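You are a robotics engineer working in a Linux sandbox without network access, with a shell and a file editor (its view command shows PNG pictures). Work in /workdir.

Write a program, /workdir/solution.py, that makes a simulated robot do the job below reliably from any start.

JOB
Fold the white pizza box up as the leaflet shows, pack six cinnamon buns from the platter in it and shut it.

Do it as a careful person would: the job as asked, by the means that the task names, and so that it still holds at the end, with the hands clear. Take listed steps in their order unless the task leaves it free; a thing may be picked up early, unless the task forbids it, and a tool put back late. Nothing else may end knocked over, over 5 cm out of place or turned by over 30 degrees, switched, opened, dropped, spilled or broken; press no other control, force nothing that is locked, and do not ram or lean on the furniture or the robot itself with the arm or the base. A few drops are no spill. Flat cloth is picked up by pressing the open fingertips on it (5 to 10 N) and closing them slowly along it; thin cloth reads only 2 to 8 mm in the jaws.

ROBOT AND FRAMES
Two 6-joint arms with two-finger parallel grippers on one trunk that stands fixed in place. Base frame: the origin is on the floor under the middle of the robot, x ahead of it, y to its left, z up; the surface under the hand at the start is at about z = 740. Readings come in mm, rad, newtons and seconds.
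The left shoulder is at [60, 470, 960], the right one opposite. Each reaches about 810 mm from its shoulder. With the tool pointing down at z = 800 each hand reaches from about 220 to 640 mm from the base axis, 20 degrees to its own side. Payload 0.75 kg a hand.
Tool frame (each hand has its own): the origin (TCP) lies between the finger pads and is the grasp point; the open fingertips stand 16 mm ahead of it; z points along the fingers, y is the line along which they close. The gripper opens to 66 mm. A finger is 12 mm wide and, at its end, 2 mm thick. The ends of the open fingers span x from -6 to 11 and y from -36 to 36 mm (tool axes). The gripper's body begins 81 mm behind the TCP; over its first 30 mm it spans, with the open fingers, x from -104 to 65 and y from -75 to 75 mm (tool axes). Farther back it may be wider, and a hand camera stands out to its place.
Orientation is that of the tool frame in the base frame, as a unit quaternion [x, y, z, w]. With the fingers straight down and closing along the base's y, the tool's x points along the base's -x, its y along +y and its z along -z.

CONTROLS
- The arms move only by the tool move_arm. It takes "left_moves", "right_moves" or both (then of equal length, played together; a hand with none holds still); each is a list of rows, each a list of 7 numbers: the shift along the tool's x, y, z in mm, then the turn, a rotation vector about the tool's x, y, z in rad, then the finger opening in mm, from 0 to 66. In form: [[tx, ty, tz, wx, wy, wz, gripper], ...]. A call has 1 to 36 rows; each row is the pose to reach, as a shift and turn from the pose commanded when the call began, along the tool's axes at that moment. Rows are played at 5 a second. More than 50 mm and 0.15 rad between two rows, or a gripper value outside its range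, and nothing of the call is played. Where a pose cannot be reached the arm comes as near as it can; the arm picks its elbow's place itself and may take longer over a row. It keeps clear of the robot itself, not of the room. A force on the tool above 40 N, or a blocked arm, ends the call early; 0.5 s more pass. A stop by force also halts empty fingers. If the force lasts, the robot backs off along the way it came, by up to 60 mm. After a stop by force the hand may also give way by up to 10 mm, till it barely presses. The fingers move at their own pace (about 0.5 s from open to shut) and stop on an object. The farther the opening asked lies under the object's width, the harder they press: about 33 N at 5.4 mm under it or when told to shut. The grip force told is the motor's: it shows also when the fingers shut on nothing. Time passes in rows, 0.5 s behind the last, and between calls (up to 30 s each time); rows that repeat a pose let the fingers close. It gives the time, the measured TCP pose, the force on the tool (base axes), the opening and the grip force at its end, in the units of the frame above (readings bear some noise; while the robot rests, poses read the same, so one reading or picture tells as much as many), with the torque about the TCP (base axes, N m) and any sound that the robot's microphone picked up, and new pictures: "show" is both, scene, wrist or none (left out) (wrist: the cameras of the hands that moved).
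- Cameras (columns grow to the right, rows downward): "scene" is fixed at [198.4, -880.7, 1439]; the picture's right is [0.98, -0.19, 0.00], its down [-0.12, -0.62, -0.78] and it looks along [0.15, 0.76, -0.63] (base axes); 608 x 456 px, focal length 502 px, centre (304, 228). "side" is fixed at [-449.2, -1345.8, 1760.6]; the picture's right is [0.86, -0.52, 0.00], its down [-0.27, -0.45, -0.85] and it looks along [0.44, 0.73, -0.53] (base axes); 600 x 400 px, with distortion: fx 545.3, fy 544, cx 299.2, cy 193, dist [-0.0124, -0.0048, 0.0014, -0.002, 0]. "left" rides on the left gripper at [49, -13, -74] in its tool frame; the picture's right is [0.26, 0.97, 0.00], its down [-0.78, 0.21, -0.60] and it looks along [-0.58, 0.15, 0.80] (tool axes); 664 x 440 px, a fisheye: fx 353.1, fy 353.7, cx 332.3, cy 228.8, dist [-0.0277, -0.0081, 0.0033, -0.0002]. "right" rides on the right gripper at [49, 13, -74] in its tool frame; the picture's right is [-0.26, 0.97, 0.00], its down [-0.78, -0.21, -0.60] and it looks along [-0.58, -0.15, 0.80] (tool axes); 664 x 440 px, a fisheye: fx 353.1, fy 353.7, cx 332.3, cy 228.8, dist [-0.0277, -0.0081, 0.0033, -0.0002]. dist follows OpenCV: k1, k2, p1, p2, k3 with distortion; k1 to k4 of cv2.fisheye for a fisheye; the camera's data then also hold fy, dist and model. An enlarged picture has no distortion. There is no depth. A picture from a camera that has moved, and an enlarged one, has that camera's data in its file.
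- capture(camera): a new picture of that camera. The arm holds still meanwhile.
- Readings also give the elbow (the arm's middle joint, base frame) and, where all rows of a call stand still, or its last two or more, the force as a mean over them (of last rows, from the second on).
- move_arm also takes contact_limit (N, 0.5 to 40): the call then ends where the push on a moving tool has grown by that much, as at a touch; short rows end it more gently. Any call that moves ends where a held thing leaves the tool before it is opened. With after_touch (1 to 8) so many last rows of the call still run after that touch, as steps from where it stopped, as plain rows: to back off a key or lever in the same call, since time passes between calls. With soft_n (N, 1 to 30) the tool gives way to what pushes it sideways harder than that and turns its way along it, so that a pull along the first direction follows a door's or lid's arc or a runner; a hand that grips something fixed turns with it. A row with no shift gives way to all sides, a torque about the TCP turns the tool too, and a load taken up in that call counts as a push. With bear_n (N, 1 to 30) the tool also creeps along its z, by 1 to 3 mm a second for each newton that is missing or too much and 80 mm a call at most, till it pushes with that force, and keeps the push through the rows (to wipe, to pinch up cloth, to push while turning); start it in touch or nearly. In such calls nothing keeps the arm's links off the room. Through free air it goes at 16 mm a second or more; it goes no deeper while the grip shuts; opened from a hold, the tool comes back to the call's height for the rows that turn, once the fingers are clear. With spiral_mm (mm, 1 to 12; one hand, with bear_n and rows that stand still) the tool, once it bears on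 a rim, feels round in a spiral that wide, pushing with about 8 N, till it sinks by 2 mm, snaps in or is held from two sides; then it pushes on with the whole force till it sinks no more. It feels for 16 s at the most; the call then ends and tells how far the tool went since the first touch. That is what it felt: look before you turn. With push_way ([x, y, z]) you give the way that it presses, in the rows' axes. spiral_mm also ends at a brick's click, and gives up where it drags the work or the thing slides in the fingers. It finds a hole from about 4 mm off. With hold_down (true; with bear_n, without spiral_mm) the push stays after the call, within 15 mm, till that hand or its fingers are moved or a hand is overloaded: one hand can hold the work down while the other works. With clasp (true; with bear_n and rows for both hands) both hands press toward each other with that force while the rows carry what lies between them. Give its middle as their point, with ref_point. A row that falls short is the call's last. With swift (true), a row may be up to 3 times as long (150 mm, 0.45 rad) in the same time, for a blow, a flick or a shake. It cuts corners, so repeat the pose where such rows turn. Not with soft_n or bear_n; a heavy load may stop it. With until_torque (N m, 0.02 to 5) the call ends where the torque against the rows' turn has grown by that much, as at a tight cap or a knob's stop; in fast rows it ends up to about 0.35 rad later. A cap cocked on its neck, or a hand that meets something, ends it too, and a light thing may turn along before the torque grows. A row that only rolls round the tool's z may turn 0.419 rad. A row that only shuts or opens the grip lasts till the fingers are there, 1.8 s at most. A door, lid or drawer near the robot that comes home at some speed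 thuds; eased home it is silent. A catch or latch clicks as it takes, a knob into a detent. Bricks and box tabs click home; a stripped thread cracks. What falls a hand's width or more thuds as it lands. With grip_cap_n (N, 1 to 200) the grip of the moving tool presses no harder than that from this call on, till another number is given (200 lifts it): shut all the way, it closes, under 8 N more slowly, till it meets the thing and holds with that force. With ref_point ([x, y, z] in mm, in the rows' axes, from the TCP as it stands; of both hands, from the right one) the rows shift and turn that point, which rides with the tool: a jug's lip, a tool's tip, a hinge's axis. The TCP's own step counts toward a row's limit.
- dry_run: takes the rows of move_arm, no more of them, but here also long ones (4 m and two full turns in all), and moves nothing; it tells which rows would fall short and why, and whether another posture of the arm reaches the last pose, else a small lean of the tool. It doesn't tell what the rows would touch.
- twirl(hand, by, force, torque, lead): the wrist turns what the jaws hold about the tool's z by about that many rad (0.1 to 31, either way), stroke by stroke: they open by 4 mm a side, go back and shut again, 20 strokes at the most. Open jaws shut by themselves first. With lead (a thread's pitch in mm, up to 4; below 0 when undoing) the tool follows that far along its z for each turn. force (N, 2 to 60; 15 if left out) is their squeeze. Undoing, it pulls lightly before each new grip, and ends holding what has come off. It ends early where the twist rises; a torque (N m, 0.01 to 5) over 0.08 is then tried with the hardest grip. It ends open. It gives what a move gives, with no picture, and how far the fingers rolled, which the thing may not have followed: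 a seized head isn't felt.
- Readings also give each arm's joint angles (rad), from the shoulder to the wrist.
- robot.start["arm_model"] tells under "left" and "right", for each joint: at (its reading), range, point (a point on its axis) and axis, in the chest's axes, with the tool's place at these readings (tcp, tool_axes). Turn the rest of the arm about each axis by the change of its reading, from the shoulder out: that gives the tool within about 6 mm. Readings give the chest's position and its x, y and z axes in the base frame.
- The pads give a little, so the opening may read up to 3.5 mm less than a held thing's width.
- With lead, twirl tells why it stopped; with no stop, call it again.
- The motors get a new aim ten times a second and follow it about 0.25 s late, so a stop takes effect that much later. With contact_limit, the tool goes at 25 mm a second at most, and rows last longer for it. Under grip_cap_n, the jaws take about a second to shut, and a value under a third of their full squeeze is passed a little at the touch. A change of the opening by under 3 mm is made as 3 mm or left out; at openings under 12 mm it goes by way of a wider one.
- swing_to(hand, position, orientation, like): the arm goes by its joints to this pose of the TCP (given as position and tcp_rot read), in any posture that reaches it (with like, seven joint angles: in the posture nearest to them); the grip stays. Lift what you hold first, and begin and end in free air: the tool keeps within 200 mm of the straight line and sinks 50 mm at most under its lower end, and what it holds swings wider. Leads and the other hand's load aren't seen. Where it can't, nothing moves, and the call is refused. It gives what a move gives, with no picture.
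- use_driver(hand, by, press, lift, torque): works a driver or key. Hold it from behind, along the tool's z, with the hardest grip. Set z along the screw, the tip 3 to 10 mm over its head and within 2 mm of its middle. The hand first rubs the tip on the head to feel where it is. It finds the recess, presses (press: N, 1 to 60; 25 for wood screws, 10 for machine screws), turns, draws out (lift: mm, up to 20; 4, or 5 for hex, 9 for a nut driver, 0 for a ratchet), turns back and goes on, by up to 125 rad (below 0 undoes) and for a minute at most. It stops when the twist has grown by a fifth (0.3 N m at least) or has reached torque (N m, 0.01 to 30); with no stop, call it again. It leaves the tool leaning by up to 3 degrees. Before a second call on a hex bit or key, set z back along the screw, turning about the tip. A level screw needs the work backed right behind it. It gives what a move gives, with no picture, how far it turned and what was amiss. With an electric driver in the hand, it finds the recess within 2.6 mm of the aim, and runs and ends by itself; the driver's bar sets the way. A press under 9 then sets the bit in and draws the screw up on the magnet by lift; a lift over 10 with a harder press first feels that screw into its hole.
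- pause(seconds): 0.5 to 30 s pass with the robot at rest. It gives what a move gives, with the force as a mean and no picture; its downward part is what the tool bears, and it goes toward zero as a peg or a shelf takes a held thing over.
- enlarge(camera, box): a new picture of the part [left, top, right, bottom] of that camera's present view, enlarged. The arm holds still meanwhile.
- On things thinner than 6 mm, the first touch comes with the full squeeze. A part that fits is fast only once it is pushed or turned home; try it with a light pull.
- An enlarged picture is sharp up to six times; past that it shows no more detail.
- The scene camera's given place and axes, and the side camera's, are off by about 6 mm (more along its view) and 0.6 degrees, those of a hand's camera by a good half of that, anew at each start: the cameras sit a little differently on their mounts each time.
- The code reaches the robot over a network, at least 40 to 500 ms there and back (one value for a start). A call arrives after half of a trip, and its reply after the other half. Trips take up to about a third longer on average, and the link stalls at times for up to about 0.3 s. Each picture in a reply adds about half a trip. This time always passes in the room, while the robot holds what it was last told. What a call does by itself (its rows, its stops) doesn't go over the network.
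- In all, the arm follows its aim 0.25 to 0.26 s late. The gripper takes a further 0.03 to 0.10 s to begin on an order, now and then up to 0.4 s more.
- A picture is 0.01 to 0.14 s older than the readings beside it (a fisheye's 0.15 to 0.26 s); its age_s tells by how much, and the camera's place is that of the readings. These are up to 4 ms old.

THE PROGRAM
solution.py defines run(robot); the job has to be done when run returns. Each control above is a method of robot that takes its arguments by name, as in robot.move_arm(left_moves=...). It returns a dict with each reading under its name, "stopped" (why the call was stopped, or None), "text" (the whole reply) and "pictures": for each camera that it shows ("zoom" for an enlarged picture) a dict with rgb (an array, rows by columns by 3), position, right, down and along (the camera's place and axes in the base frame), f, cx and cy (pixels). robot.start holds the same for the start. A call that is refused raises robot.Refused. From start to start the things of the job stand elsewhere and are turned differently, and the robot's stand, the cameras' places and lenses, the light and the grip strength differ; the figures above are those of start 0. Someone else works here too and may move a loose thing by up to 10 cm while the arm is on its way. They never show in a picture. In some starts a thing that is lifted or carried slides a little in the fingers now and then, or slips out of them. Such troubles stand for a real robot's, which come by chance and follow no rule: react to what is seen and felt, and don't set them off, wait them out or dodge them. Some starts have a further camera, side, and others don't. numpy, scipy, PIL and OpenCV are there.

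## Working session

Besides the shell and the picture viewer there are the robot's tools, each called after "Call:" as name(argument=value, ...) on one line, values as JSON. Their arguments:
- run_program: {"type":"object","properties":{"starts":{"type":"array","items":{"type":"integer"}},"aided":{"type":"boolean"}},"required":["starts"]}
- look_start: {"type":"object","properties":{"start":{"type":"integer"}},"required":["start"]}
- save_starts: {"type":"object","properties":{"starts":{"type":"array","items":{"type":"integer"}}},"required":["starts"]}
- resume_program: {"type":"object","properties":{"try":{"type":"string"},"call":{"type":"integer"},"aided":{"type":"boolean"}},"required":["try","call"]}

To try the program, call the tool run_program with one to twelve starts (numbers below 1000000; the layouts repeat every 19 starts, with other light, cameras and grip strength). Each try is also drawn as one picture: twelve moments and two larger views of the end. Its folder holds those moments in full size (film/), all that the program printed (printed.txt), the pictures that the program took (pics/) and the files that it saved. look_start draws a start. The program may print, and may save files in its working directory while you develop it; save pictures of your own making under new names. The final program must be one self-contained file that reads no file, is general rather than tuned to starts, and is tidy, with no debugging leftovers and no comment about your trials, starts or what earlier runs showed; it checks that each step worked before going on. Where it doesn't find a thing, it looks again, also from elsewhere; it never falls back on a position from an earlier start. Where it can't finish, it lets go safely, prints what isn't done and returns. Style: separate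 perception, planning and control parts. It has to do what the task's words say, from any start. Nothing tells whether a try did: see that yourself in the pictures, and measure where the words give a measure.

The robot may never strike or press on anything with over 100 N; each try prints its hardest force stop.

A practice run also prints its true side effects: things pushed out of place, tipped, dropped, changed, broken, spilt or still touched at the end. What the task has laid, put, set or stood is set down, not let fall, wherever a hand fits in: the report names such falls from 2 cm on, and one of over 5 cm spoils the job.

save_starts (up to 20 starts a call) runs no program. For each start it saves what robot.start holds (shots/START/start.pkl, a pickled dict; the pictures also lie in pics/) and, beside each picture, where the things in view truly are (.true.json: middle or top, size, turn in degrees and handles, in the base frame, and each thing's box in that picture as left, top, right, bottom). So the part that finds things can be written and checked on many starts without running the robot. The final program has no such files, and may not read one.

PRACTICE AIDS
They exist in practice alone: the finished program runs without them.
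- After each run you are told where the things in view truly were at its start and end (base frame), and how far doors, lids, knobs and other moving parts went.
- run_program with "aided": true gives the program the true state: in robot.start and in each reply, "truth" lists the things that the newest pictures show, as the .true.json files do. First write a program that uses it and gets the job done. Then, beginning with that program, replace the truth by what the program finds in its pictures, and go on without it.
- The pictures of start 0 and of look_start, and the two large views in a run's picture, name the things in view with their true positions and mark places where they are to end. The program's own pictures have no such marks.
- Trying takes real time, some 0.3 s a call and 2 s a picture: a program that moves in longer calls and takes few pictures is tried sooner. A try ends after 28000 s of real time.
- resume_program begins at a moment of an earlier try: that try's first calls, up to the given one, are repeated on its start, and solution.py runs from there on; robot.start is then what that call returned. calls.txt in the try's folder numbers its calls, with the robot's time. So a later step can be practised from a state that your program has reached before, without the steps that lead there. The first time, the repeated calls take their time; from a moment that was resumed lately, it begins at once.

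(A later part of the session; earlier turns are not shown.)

```bash
cd /workdir; cat src/a_geometry.py src/c_planning.py
```

```text
"""Fold a pizza box, pack six buns in it and shut it.

The file has four parts: geometry and models, perception, control, and the plan of the job.
Lengths are in mm, forces in N and angles in degrees, except for the arms' joints (rad).
"""
import contextlib
import itertools
import re

import cv2
import numpy as np
from scipy.ndimage import gaussian_filter, map_coordinates
from scipy.optimize import least_squares
from scipy.spatial.transform import Rotation


class Failed(Exception):
    """A step could not be done."""


# ======================================================================================
# Geometry and models
# ======================================================================================

TABLE = 740.0
DOWN = np.diag([-1.0, 1.0, -1.0])       # fingers down, closing along y
TIP_X, TIP_Z = 3.8, 16.0                # middle of the fingertips in the tool frame
OPEN = 66.0
PLATTER, PLATTER_TOP = np.array([260.0, 170.0]), TABLE + 10
BUN_RADIUS, BUN_HEIGHT = 25.0, 24.0


def sin(degrees):
    return np.sin(np.radians(degrees))


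def cos(degrees):
    return np.cos(np.radians(degrees))


def unit(vector):
    vector = np.asarray(vector, float)
    return vector / (np.linalg.norm(vector, axis=-1, keepdims=True) + 1e-12)


def rot_x(degrees):
    c, s = cos(degrees), sin(degrees)
    return np.array([[1, 0, 0], [0, c, -s], [0, s, c]])


def rot_y(degrees):
    c, s = cos(degrees), sin(degrees)
    return np.array([[c, 0, s], [0, 1, 0], [-s, 0, c]])


def rot_z(degrees):
    c, s = cos(degrees), sin(degrees)
    return np.array([[c, -s, 0], [s, c, 0], [0, 0, 1]])


def pose(position, rotation=np.eye(3)):
    frame = np.eye(4)
    frame[:3, :3], frame[:3, 3] = rotation, position
    return frame


def on_table(x, y, yaw):
    return pose([x, y, TABLE], rot_z(yaw))


def carry(frame, points):
    return np.asarray(points, float) @ frame[:3, :3].T + frame[:3, 3]


def from_twist(twist):
    return pose(twist[:3], Rotation.from_rotvec(twist[3:]).as_matrix())


def twist_between(start, end):
    """Shift and rotation vector that lead from one pose to another, in the first one's axes."""
    step = np.linalg.inv(start) @ end
    return np.r_[step[:3, 3], Rotation.from_matrix(step[:3, :3]).as_rotvec()]


def poses_between(start, end, step, turn):
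    twist = twist_between(start, end)
    count = max(1, int(np.ceil(max(np.linalg.norm(twist[:3]) / step, np.linalg.norm(twist[3:]) / turn))))
    return [start @ from_twist(twist * k / count) for k in range(1, count + 1)]


def tool_pose(frame, point, rotation, finger=0.0):
    """Tool pose that puts the fingertip at tool y = `finger` on a point of a frame."""
    return frame @ pose(np.asarray(point, float) - rotation @ [TIP_X, finger, TIP_Z], rotation)


class Kinematics:
    """One arm's six joints: waist, shoulder, elbow, forearm roll, wrist pitch and wrist roll."""

    UPPER, FORE, HAND = np.array([59.55, 0, 300.0]), 300.0, 199.8
    LOW = np.array([-3.0, -1.8, 0.45, -3.0, 0.0, -3.0])
    HIGH = np.array([3.0, 1.2, 3.05, 3.0, 2.15, 3.0])

    def __init__(self, side):
        self.shoulder = np.array([60.0, 470.0 if side == "left" else -470.0, 960.0])

    def chain(self, joints):
        """The tool's pose, the joints' axes and a point on each."""
        links = ([0, 0, 0], [0, 0, 0], self.UPPER, [0, 0, self.FORE], [0, 0, 0], [0, 0, 0])
        rotation, point, axes, points = np.eye(3), self.shoulder, [], []
        for angle, link, axis in zip(np.degrees(joints), links, (2, 1, 1, 2, 1, 2)):
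            point = point + rotation @ link
            rotation = rotation @ (rot_z if axis == 2 else rot_y)(angle)
            axes.append(rotation[:, axis])
            points.append(point)
        return pose(point + self.HAND * rotation[:, 2], rotation), np.array(axes), np.array(points)

    def forward(self, joints):
        return self.chain(joints)[0]

    def inverse(self, tool):
        """Joint angles for a tool pose; beyond its reach the arm is taken as stretched."""
        wrist = tool[:3, 3] - self.HAND * tool[:3, 2] - self.shoulder
        upper, crank = np.linalg.norm(self.UPPER), np.arctan2(self.UPPER[0], self.UPPER[2])
        bend = np.arccos(np.clip((wrist @ wrist - upper ** 2 - self.FORE ** 2) / (2 * upper * self.FORE), -1, 1))
        waist = np.arctan2(wrist[1], wrist[0])
        shoulder = (np.arctan2(np.hypot(*wrist[:2]), wrist[2]) - crank
                    - np.arctan2(self.FORE * np.sin(bend), upper + self.FORE * np.cos(bend)))
        rest = (rot_z(np.degrees(waist)) @ rot_y(np.degrees(shoulder + bend + crank))).T @ tool[:3, :3]
        return np.array([waist, shoulder, bend + crank, np.arctan2(rest[1, 2], rest[0, 2]),
                         np.arccos(np.clip(rest[2, 2], -1, 1)), np.arctan2(rest[2, 1], -rest[2, 0])])

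    def reaches(self, tool):
        joints = self.inverse(tool)
        return bool(np.all(joints > self.LOW) and np.all(joints < self.HIGH))

    def gravity(self, joints):
        """Torque of the arm's own weight on each joint (N m)."""
        tool, axes, points = self.chain(joints)
        masses = ((0.8, (points[1] + points[2]) / 2, 2), (0.7, (points[2] + points[4]) / 2, 3),
                  (0.9, 0.65 * points[4] + 0.35 * tool[:3, 3], 5))
        torque = np.zeros(6)
        for mass, middle, borne_by in masses:
            arms = (middle - points[:borne_by]) / 1000
            torque[:borne_by] -= 9.81 * mass * (arms[:, 1] * axes[:borne_by, 0] - arms[:, 0] * axes[:borne_by, 1])
        return torque


# The blank lies in the box frame: origin under the middle of the base, u across, v toward the
# front wall. "Right" is the side with u < 0.
CARD = 2.8
HALF_WIDTH, HALF_DEPTH, WALL = 101.5, 86.5, 53.5
LID_HINGE, LID_HALF_WIDTH, LID_DEPTH = -140.5, 97.5, 162.0


class Panel:
    """A convex piece of the blank. Its hinge passes through `hinge`, square to `outward`."""

    SPACING = 6.0

    def __init__(self, name, parent, hinge, outward, corners, creases, holes=()):
        self.name, self.parent = name, parent
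        self.hinge, self.outward = np.array([*hinge, CARD / 2]), np.array([*outward, 0.0])
        corners = np.array(corners, float)
        sides = self.sides_of(corners)
        self.corners = np.array([[*c, z] for c in corners for z in (0, CARD)])
        self.planes = np.array([[0, 0, 1, -CARD], [0, 0, -1, 0]] + [[*n, 0, -n @ a] for a, _, n in sides])
        self.white = np.array([True, True] + [k in creases for k in range(len(sides))])
        edges = [(*side, z, False) for side in sides for z in (0, CARD)]
        edges += [(a, b, -n, CARD, True) for hole in holes for a, b, n in self.sides_of(np.array(hole, float))]
        points, tangents, normals, in_hole = [], [], [], []
        for a, b, normal, z, hole in edges:
            count = int(np.linalg.norm(b - a) / self.SPACING)
            for share in (np.arange(count) + 1) / (count + 1):
                points.append([*(a + share * (b - a)), z])
                tangents.append([*unit(b - a), 0])
                normals.append([*normal, 0])
                in_hole.append(hole)
        self.points, self.tangents, self.normals, self.in_hole = map(np.array, (points, tangents, normals, in_hole))

    @staticmethod
    def sides_of(corners):
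        sides = []
        for a, b in zip(corners, np.roll(corners, -1, 0)):
            normal = unit([b[1] - a[1], a[0] - b[0]])
            sides.append((a, b, normal * np.sign(normal @ (a - corners.mean(0)))))
        return sides

    def bent(self, angle):
        axes = np.stack([self.outward, np.cross([0, 0, 1], self.outward), [0, 0, 1]], 1)
        rotation = axes @ rot_y(-angle) @ axes.T
        return pose(self.hinge - rotation @ self.hinge, rotation)


def blank_panels():
    def strip(name, parent, near, far, near_half, far_half, creases):
        corners = [(-near_half, near), (near_half, near), (far_half, far), (-far_half, far)]
        return Panel(name, parent, (0, near), (0, np.sign(far - near)), corners, creases)

    slots = [[(s * 37.7, 78), (s * 74.7, 78), (s * 74.7, 82.8), (s * 37.7, 82.8)] for s in (-1, 1)]
    base = [(s * HALF_WIDTH, t * HALF_DEPTH) for s, t in ((-1, -1), (1, -1), (1, 1), (-1, 1))]
    panels = [Panel("base", None, (0, 0), (1, 0), base, range(4), slots),
              strip("front wall", "base", HALF_DEPTH, 140, 102.8, 102.8, (0, 2)),
              strip("wall top", "front wall", 140, 147, 99, 99, (0, 2)),
              strip("inner wall", "wall top", 147, 197.5, 98.8, 96.0, (0,)),
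              strip("back wall", "base", -HALF_DEPTH, LID_HINGE, 101.6, 101.6, (0, 2)),
              strip("lid", "back wall", LID_HINGE, LID_HINGE - LID_DEPTH, LID_HALF_WIDTH, LID_HALF_WIDTH, range(4)),
              strip("lid flap", "lid", LID_HINGE - LID_DEPTH, -347.5, 93.3, 81, (0,))]
    side = [(HALF_WIDTH, -83.6), (HALF_WIDTH, 83.6), (155.0, 83.6), (155.0, -83.6)]
    ear = [(105.4, 83.6), (153.1, 83.6), (153.1, 123.0), (143.1, 143.2), (105.4, 143.2)]
    wing = [(LID_HALF_WIDTH, -146), (LID_HALF_WIDTH, -296.5), (142.7, -278.2), (142.7, -194.8), (133.1, -176.8),
            (124.1, -163.3), (115.0, -153.4), (106.7, -147.6)]
    tab = [(38.3, 197.5), (74.8, 197.5), (71.5, 200.6), (41.2, 200.6)]
    for hand, s in (("right", -1), ("left", 1)):
        panels += [Panel(f"{hand} side", "base", (s * HALF_WIDTH, 0), (s, 0), np.multiply(side, (s, 1)), (0, 1, 3)),
                   Panel(f"{hand} lid wing", "lid", (s * LID_HALF_WIDTH, 0), (s, 0), np.multiply(wing, (s, 1)), (0,)),
                   Panel(f"{hand} tab", "inner wall", (0, 197.5), (0, 1), np.multiply(tab, (s, 1)), (0,))]
        panels += [Panel(f"{hand} {end} ear", f"{hand} side", (0, t * 83.6), (0, t), np.multiply(ear, (s, t)), (0,))
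                   for end, t in (("front", 1), ("back", -1))]
    return {panel.name: panel for panel in panels}


PANELS = blank_panels()
HINGES = [name for name in PANELS if name != "base" and not name.endswith("tab")]


def hanging_on(names):
    """The named panels and all that hang on them."""
    found = []
    for name, panel in PANELS.items():
        if name in names or panel.parent in found:
            found.append(name)
    return found


class Box:
    """Where the box stands and how far each of its creases is bent."""

    def __init__(self, x, y, yaw, angles=None):
        self.x, self.y, self.yaw = x, y, yaw
        self.angles = dict(angles or dict.fromkeys(HINGES, 0.0))

    @property
    def frame(self):
        return on_table(self.x, self.y, self.yaw)

    def moved(self, x, y, yaw):
        return Box(x, y, yaw, self.angles)

    def bent(self, angles):
        return Box(self.x, self.y, self.yaw, {**self.angles, **angles})

    def panel_frames(self):
        frames = {None: self.frame}
        for name, panel in PANELS.items():
            frames[name] = frames[panel.parent] @ panel.bent(self.angles.get(name, 0.0))
        return frames

    def corners(self, names=PANELS):
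        frames = self.panel_frames()
        return np.concatenate([carry(frames[name], PANELS[name].corners) for name in names])

    def first_hits(self, origin, rays):
        """For each ray: the distance to the card, and whether it meets a white face there."""
        frames = self.panel_frames()
        nearest, white = np.full(len(rays), np.inf), np.zeros(len(rays), bool)
        for name, panel in PANELS.items():
            planes = panel.planes @ np.linalg.inv(frames[name])
            slope = rays @ planes[:, :3].T
            crossing = -(planes @ [*origin, 1]) / np.where(abs(slope) < 1e-9, 1e-9, slope)
            entries = np.where(slope < 0, crossing, -np.inf)
            entry, leaving = entries.max(1), np.where(slope >= 0, crossing, np.inf).min(1)
            hit = (entry < leaving) & (entry > 0) & (entry < nearest)
            nearest[hit], white[hit] = entry[hit], panel.white[entries.argmax(1)[hit]]
        return nearest, white

    def footprint(self, grid, margin=0.0):
        """Mask of the cells of a table grid that lie under the card."""
        mask = np.zeros(grid.shape, np.uint8)
        for name in PANELS:
            cells = np.round(grid.cells(self.corners([name])) * 16).astype(np.int32)
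            cv2.fillConvexPoly(mask, cv2.convexHull(cells), 1, shift=4)
        return cv2.distanceTransform(1 - mask, cv2.DIST_L2, 3) * grid.step <= margin


class Grid:
    """Square cells over a part of the table; columns run along x and rows along y."""

    def __init__(self, x_range, y_range, step):
        self.origin, self.step = np.array([x_range[0], y_range[0]], float), step
        self.xy = np.stack(np.meshgrid(np.arange(*x_range, step), np.arange(*y_range, step)), -1)
        self.shape = self.xy.shape[:2]

    def cells(self, points):
        return (np.asarray(points)[..., :2] - self.origin) / self.step

    def points(self, height):
        return np.dstack([self.xy, np.full(self.shape, height)])


# ======================================================================================
# Planning
# ======================================================================================

ACROSS = rot_z(90) @ DOWN               # fingers down, closing along x
CLEAR = 110.0                           # fingertips this far above the card pass over the walls


def view_pose(arm, target, rotation, height, ahead=16):
    """Tool pose whose camera is `height` over the table and has the target `ahead` degrees off the fingers' line."""
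    ray = rotation @ [-sin(ahead), 0, cos(ahead)]
    camera = np.array([*target[:2], TABLE]) + ray * height / ray[2]
    tool = pose(camera - rotation @ arm.mount[:3, 3], rotation)
    tool[0, 3] = np.clip(tool[0, 3], 285, 450)
    for _ in range(40):
        if not arm.kinematics.reaches(tool):
            tool[:2, 3] += 10 * unit(arm.kinematics.shoulder[:2] - tool[:2, 3])
    return tool


def calibration_views(arm, box):
    """Poses that show the blank from many directions, so that each joint's offset tells."""
    views = {"right": ((0, 0, 0, 360, 14), (-25, -15, -15, 290, 12), (0, 0, -15, 260, 14), (45, 25, 0, 300, 14),
                       (90, 0, -22, 300, 20), (90, 0, 0, 330, 20), (90, 0, 0, 230, 25)),
             "left": ((-90, 0, 0, 380, 30), (-120, -10, -10, 330, 25), (-90, 0, -20, 330, 20),
                      (-50, 0, -15, 330, 22), (-30, -25, -10, 280, 20), (0, -35, 0, 330, 12))}[arm.side]
    target = carry(box.frame, [0, 60 if arm.side == "left" else 0, 0])
    return [view_pose(arm, target, rot_z(yaw) @ rot_x(side) @ rot_y(lean) @ DOWN, height, ahead)
            for yaw, side, lean, height, ahead in views]


def tips_at(first, second, roll=0.0):
    """Tool pose and opening that put the two fingertips on two points, the tool's y pointing toward +v."""
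    first, second = np.array(first, float), np.array(second, float)
    across = unit(second - first) * np.sign(second[1] - first[1])
    along = unit([0, 0, -1] + across * across[2])
    rotation = np.stack([np.cross(across, along), across, along], 1) @ rot_y(roll)
    return tool_pose(np.eye(4), (first + second) / 2, rotation), np.linalg.norm(second - first)


def raised(tool, height):
    return pose([0, 0, height]) @ tool


class Crease:
    """A crease that is worked with one fingertip on the card beside it and the other on the flap's edge.

    Card springs back, so a flap is raised in several goes and at last folded over to `overfold`
    and, if `pressed`, pressed down there.
    """

    def __init__(self, name, middle, inward, length, goal, overfold=None, pressed=False, flip=False, panels=(),
                 insets=(7, 14), tilt=54):
        self.name, self.length, self.goal, self.overfold, self.pressed = name, length, goal, overfold, pressed
        self.frame, self.panels = pose([*middle, CARD], rot_z(inward)), [name, *panels]
        self.insets, self.tilt = insets, tilt
        self.rotation, self.inner_finger = rot_z(-90 if flip else 90) @ DOWN, 0.5 if flip else -0.5

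    def angle(self, box):
        return box.angles[self.name] + (box.angles["wall top"] if self.name == "inner wall" else 0)

    def overhang(self, box):
        """How far beyond the crease the flap reaches."""
        return -carry(np.linalg.inv(box.frame @ self.frame), box.corners(self.panels))[:, 0].min()

    def hand(self, inset, tilt, gap, height=0.0):
        return tool_pose(self.frame, [inset, 0, height], rot_y(tilt) @ self.rotation, self.inner_finger * gap)

    def tilt_of(self, tool):
        inward = self.frame[:3, :3].T @ tool[:3, 1] * self.inner_finger
        return np.degrees(np.arctan2(-inward[2], inward[0]))

    def key_poses(self):
        return [self.hand(7, 0, OPEN), self.hand(7, self.tilt, 55), self.hand(self.length - 5, 40, 30)]


SIDES = [Crease("left side", (HALF_WIDTH, 0), 180, WALL, 82, 148, pressed=True, flip=True),
         Crease("right side", (-HALF_WIDTH, 0), 0, WALL, 82, 148, pressed=True)]
ROLL = Crease("inner wall", (-16, 147), -90, 50.5, 84, 160, insets=(2, 2))
FRONT_WALL = Crease("front wall", (-16, HALF_DEPTH), -90, 61, 13, panels=["wall top", "inner wall"], tilt=45)
LID_FLAPS = [Crease("lid flap", (-16, LID_HINGE - LID_DEPTH), 90, 45, 88, 172, flip=True),
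             Crease("left lid wing", (LID_HALF_WIDTH, -236), 180, 45.2, 86, 172, flip=True),
             Crease("right lid wing", (-LID_HALF_WIDTH, -236), 0, 45.2, 86, 172)]


class Ear:
    """An ear is swept inward by one fingertip, which circles the other one as that presses on the base."""

    PIVOT = (15, -43)
    SWEEP = [(-23, 10), (-10, 17), (0, 20), (14, 19), (25, 8), (30, -8), (33, -22), (32, -34)]
    RETURN = [(32, -34), (33, -28), (33, -21), (32, -14), (31, -7), (30, 0), (28, 7), (26, 14)]

    def __init__(self, hand, end):
        self.name, self.signs = f"{hand} {end} ear", (1 if hand == "left" else -1, 1 if end == "front" else -1)
        self.middle = np.array([70 * self.signs[0], 75 * self.signs[1], 0])

    def hand(self, tip):
        """Tool pose and opening with the sweeping fingertip so far inside the side and beyond the ear's crease."""
        def point(inside, beyond, height):
            return self.signs[0] * (HALF_WIDTH - inside), self.signs[1] * (83.7 + beyond), CARD + height

        return tips_at(point(*self.PIVOT, 0), point(*tip, 0.06 * np.linalg.norm(np.subtract(tip, self.PIVOT))))

    def path(self):
        sweep = [tip for a, b in zip(self.SWEEP, self.SWEEP[1:]) for tip in np.linspace(a, b, 4)[1:]]
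        return [self.hand(tip) for tip in sweep + self.RETURN]

    def key_poses(self):
        return [self.hand(tip)[0] for tip in self.SWEEP[::2] + self.SWEEP[-1:]]


class BackEar:
    """A back ear is swept in by the closed fingertips, while the other hand presses on the base."""

    HOLD = tool_pose(np.eye(4), [-5, 30, CARD + 1], rot_x(-22) @ DOWN @ rot_y(-15))
    RADIUS, HEIGHT = 40.0, 34.0

    def __init__(self, hand):
        self.name, self.sign = f"{hand} back ear", 1 if hand == "left" else -1

    def hand(self, angle):
        point = [self.sign * (HALF_WIDTH - self.RADIUS * sin(angle)), -83.7 - self.RADIUS * cos(angle), self.HEIGHT]
        return tool_pose(np.eye(4), point, rot_x(15) @ DOWN)

    def path(self):
        return [self.hand(angle) for angle in (*range(-30, 131, 10), 138, 144, 147, 147, 147, *range(130, 50, -12))]

    def key_poses(self):
        return [self.hand(angle) for angle in (-35, 90, 147)]


class RollOver:
    """The left hand's way of standing the front wall up and rolling the inner wall down over the ears."""

    ACROSS_AT, LEANS = -5.0, (38.0, 55.0)
    HOLD = tool_pose(np.eye(4), [-15, -25, CARD], rot_x(30) @ DOWN, -5)
    LOCKED = {name: 90.0 for name in ("front wall", "wall top", "inner wall", "left side", "right side",
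                                      "left front ear", "right front ear")}

    @classmethod
    def hand(cls, outer, inner):
        """Tool pose and opening for the fingertips' (v, height) outside and inside the wall."""
        lean = np.degrees(np.arctan2(inner[1] - outer[1], outer[0] - inner[0]))
        return tips_at([cls.ACROSS_AT, *inner], [cls.ACROSS_AT, *outer], np.interp(lean, (5, 35), (-25, 0)))

    @classmethod
    def behind_wall(cls, angle, radius):
        outer = np.array([HALF_DEPTH + radius * cos(angle) + CARD / 2, CARD / 2 + radius * sin(angle)])
        lean = np.interp(angle, (15, 50), cls.LEANS)
        return cls.hand(outer, outer + OPEN * np.array([-cos(lean), sin(lean)]))

    @classmethod
    def approach(cls):
        return cls.behind_wall(7, 62)[0]

    @classmethod
    def raising(cls):
        return [cls.behind_wall(8, 54)] + [cls.behind_wall(angle, 47 - angle / 18) for angle in range(10, 91, 16)]

    @classmethod
    def rolling(cls):
        outside = HALF_DEPTH + CARD / 2
        tips = [(42, 51, 85), (41, 51, 74), (40, 51, 64), (37, 52, 54), (34, 54, 45), (30, 59, 36), (26, 65, 30),
                (25, 71, 27), (25, 77, 26)]
        return [cls.hand((outside, height), inner) for height, *inner in tips]

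    @classmethod
    def key_poses(cls):
        return [cls.approach(), cls.rolling()[-1][0]]


class Lid:
    """The right hand's ways of raising the back wall and shutting the lid, while the left one holds the front wall.

    Points are (v, height) in the box frame. A hand with a positive lean lies toward the front.
    """

    @staticmethod
    def point(wall, lid, along, inside=0.0):
        """The point so far along the lid from its crease, and so far to its inner side."""
        slope = wall + lid
        return np.array([-HALF_DEPTH + (LID_HINGE + HALF_DEPTH) * cos(wall) - along * cos(slope) + inside * sin(slope),
                         CARD / 2 - (LID_HINGE + HALF_DEPTH) * sin(wall) + along * sin(slope) + inside * cos(slope)])

    @staticmethod
    def hand(point, lean, beyond=0.0, finger=0.0):
        """The fingertips reach `beyond` the point."""
        return tool_pose(np.eye(4), [0, *point], rot_x(-lean) @ DOWN, finger) @ pose([0, 0, beyond])

    @classmethod
    def by_flap(cls, wall):
        return cls.hand(cls.point(wall, 0, LID_DEPTH + 1.5), 0.6 * wall, -22)

    @classmethod
    def from_behind(cls, slope, gap=OPEN):
        """The rear finger bears the lid's edge at first, and later presses on its face, nearer and nearer to the crease."""
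        wall, lid = min(slope, 90), max(slope - 90, 0)
        inward = np.interp(lid, (0, 55), (24, 72)) * np.array([cos(max(slope, 40)), -sin(max(slope, 40))])
        return cls.hand(cls.point(wall, lid, LID_DEPTH, -CARD / 2) + inward, np.interp(lid, (20, 70), (-50, -20)), 0, -gap / 2)

    @classmethod
    def at_flap(cls, lid, flap):
        """The left hand's closed fingertips on the flap's outer face."""
        v, height = cls.point(90, lid, LID_DEPTH + 32 * cos(flap) + CARD, 32 * sin(flap))
        return cls.hand((v, max(height, 62)), 55)


def handle(side):
    """Tool pose, in the box frame, that holds a standing side between the fingers."""
    return tool_pose(np.eye(4), [HALF_WIDTH if side == "left side" else -HALF_WIDTH, 0, 24], ACROSS)


ON_RIDGE = tool_pose(np.eye(4), [0, 66, 57], rot_x(-56) @ DOWN)     # the closed fingers lie across the front wall
DRAG = tool_pose(np.eye(4), [0, -40, CARD], ACROSS)


class Room:
    """Tells how much space the box and the hands have at any place on the table."""

    STAND_FOOT, STAND_TOP, ARM_REACH = 125.0, 182.0, 590.0       # the robot's stand ends at these x
    HAND = np.array([(x, y, -81) for x in (-104, -20, 65) for y in (-75, 0, 75)]
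                    + [(x, y, -200) for x in (-40, 40) for y in (-40, 40)] + [(4, -45, 0), (4, 45, 0)])

    def __init__(self, standing, platter):
        self.standing, self.to_standing = standing, self.distances(standing)
        self.set_platter(platter)

    def set_platter(self, platter):
        self.platter, self.to_anything = platter, self.distances(self.standing | platter_mask(WORK_AREA, platter))

    @staticmethod
    def distances(mask):
        outside, inside = (cv2.distanceTransform(np.uint8(m), cv2.DIST_L2, 5) for m in (~mask, mask))
        return np.minimum(outside - inside, 100) * WORK_AREA.step

    def margins(self, places, box, hands):
        """The least clearance of the card and of the (arm, pose in the box frame) pairs at each (x, y, yaw)."""
        places = np.atleast_2d(places)

        def placed(points):
            flat = (points[:, 0] + 1j * points[:, 1]) * np.exp(1j * np.radians(places[:, 2:]))
            return np.stack([flat.real + places[:, :1], flat.imag + places[:, 1:2]], -1)

        def clearance(points, distances, edge):
            xy = placed(points)
            cells = np.clip(np.round(WORK_AREA.cells(xy)).astype(int), 0, np.subtract(distances.shape[::-1], 1))
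            return np.minimum(distances[cells[..., 1], cells[..., 0]], xy[..., 0] - edge).min(1, initial=np.inf)

        outline = cv2.convexHull(np.float32(box.moved(0, 0, 0).corners()[:, :2]))[:, 0]
        outline = np.concatenate([np.linspace(a, b, int(np.linalg.norm(b - a) / 40) + 1, endpoint=False)
                                  for a, b in zip(outline, np.roll(outline, -1, 0))])
        margins = [clearance(outline, self.to_anything, self.STAND_FOOT)]
        for arm, tool in hands:
            points, wrist = carry(tool, self.HAND), carry(tool, [[0, 0, -Kinematics.HAND]])
            reach = np.linalg.norm(placed(wrist)[:, 0] - arm.kinematics.shoulder[:2], axis=1)
            margins += [clearance(points[points[:, 2] < 45], self.to_anything, self.STAND_FOOT),
                        clearance(points[:9], self.to_standing, self.STAND_TOP),
                        clearance(points[9:], self.to_standing, 0),
                        self.ARM_REACH - np.hypot(reach, TABLE + wrist[0, 2] - arm.kinematics.shoulder[2])]
        return np.min(margins, 0)

    def margin(self, box, hands):
        return self.margins([box.x, box.y, box.yaw], box, hands)[0]

    def best_place(self, box, hands, mover, may_turn, later=()):
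        """The roomiest place for the hands' work, and if possible for later work, that the mover can slide the box to."""
        here = np.array([box.x, box.y, box.yaw])
        yaws = np.r_[box.yaw, np.arange(-16, 17, 4)] if may_turn else [box.yaw]
        places = np.array(list(itertools.product(np.arange(300, 521, 6), np.arange(-300, -60, 8), yaws)), float)
        tightest = np.min([self.margins(here + share * (places - here), box, [mover])
                           for share in (0.15, 0.35, 0.6, 0.8, 1)], 0)
        places = np.vstack([here, places[tightest > min(2, self.margin(box, [mover]) - 2)]])
        margins = self.margins(places, box, hands)
        scores = (np.minimum(margins, 12) + np.minimum(margins, 28) + 0.6 * np.clip(self.margins(places, box, later), -10, 20)
                  - 0.02 * np.linalg.norm((places - here)[:, :2], axis=1) - 0.04 * abs(places[:, 1] + 200)
                  - 0.7 * abs(places[:, 2]))
        return box.moved(*places[scores.argmax()]), scores.max()
```

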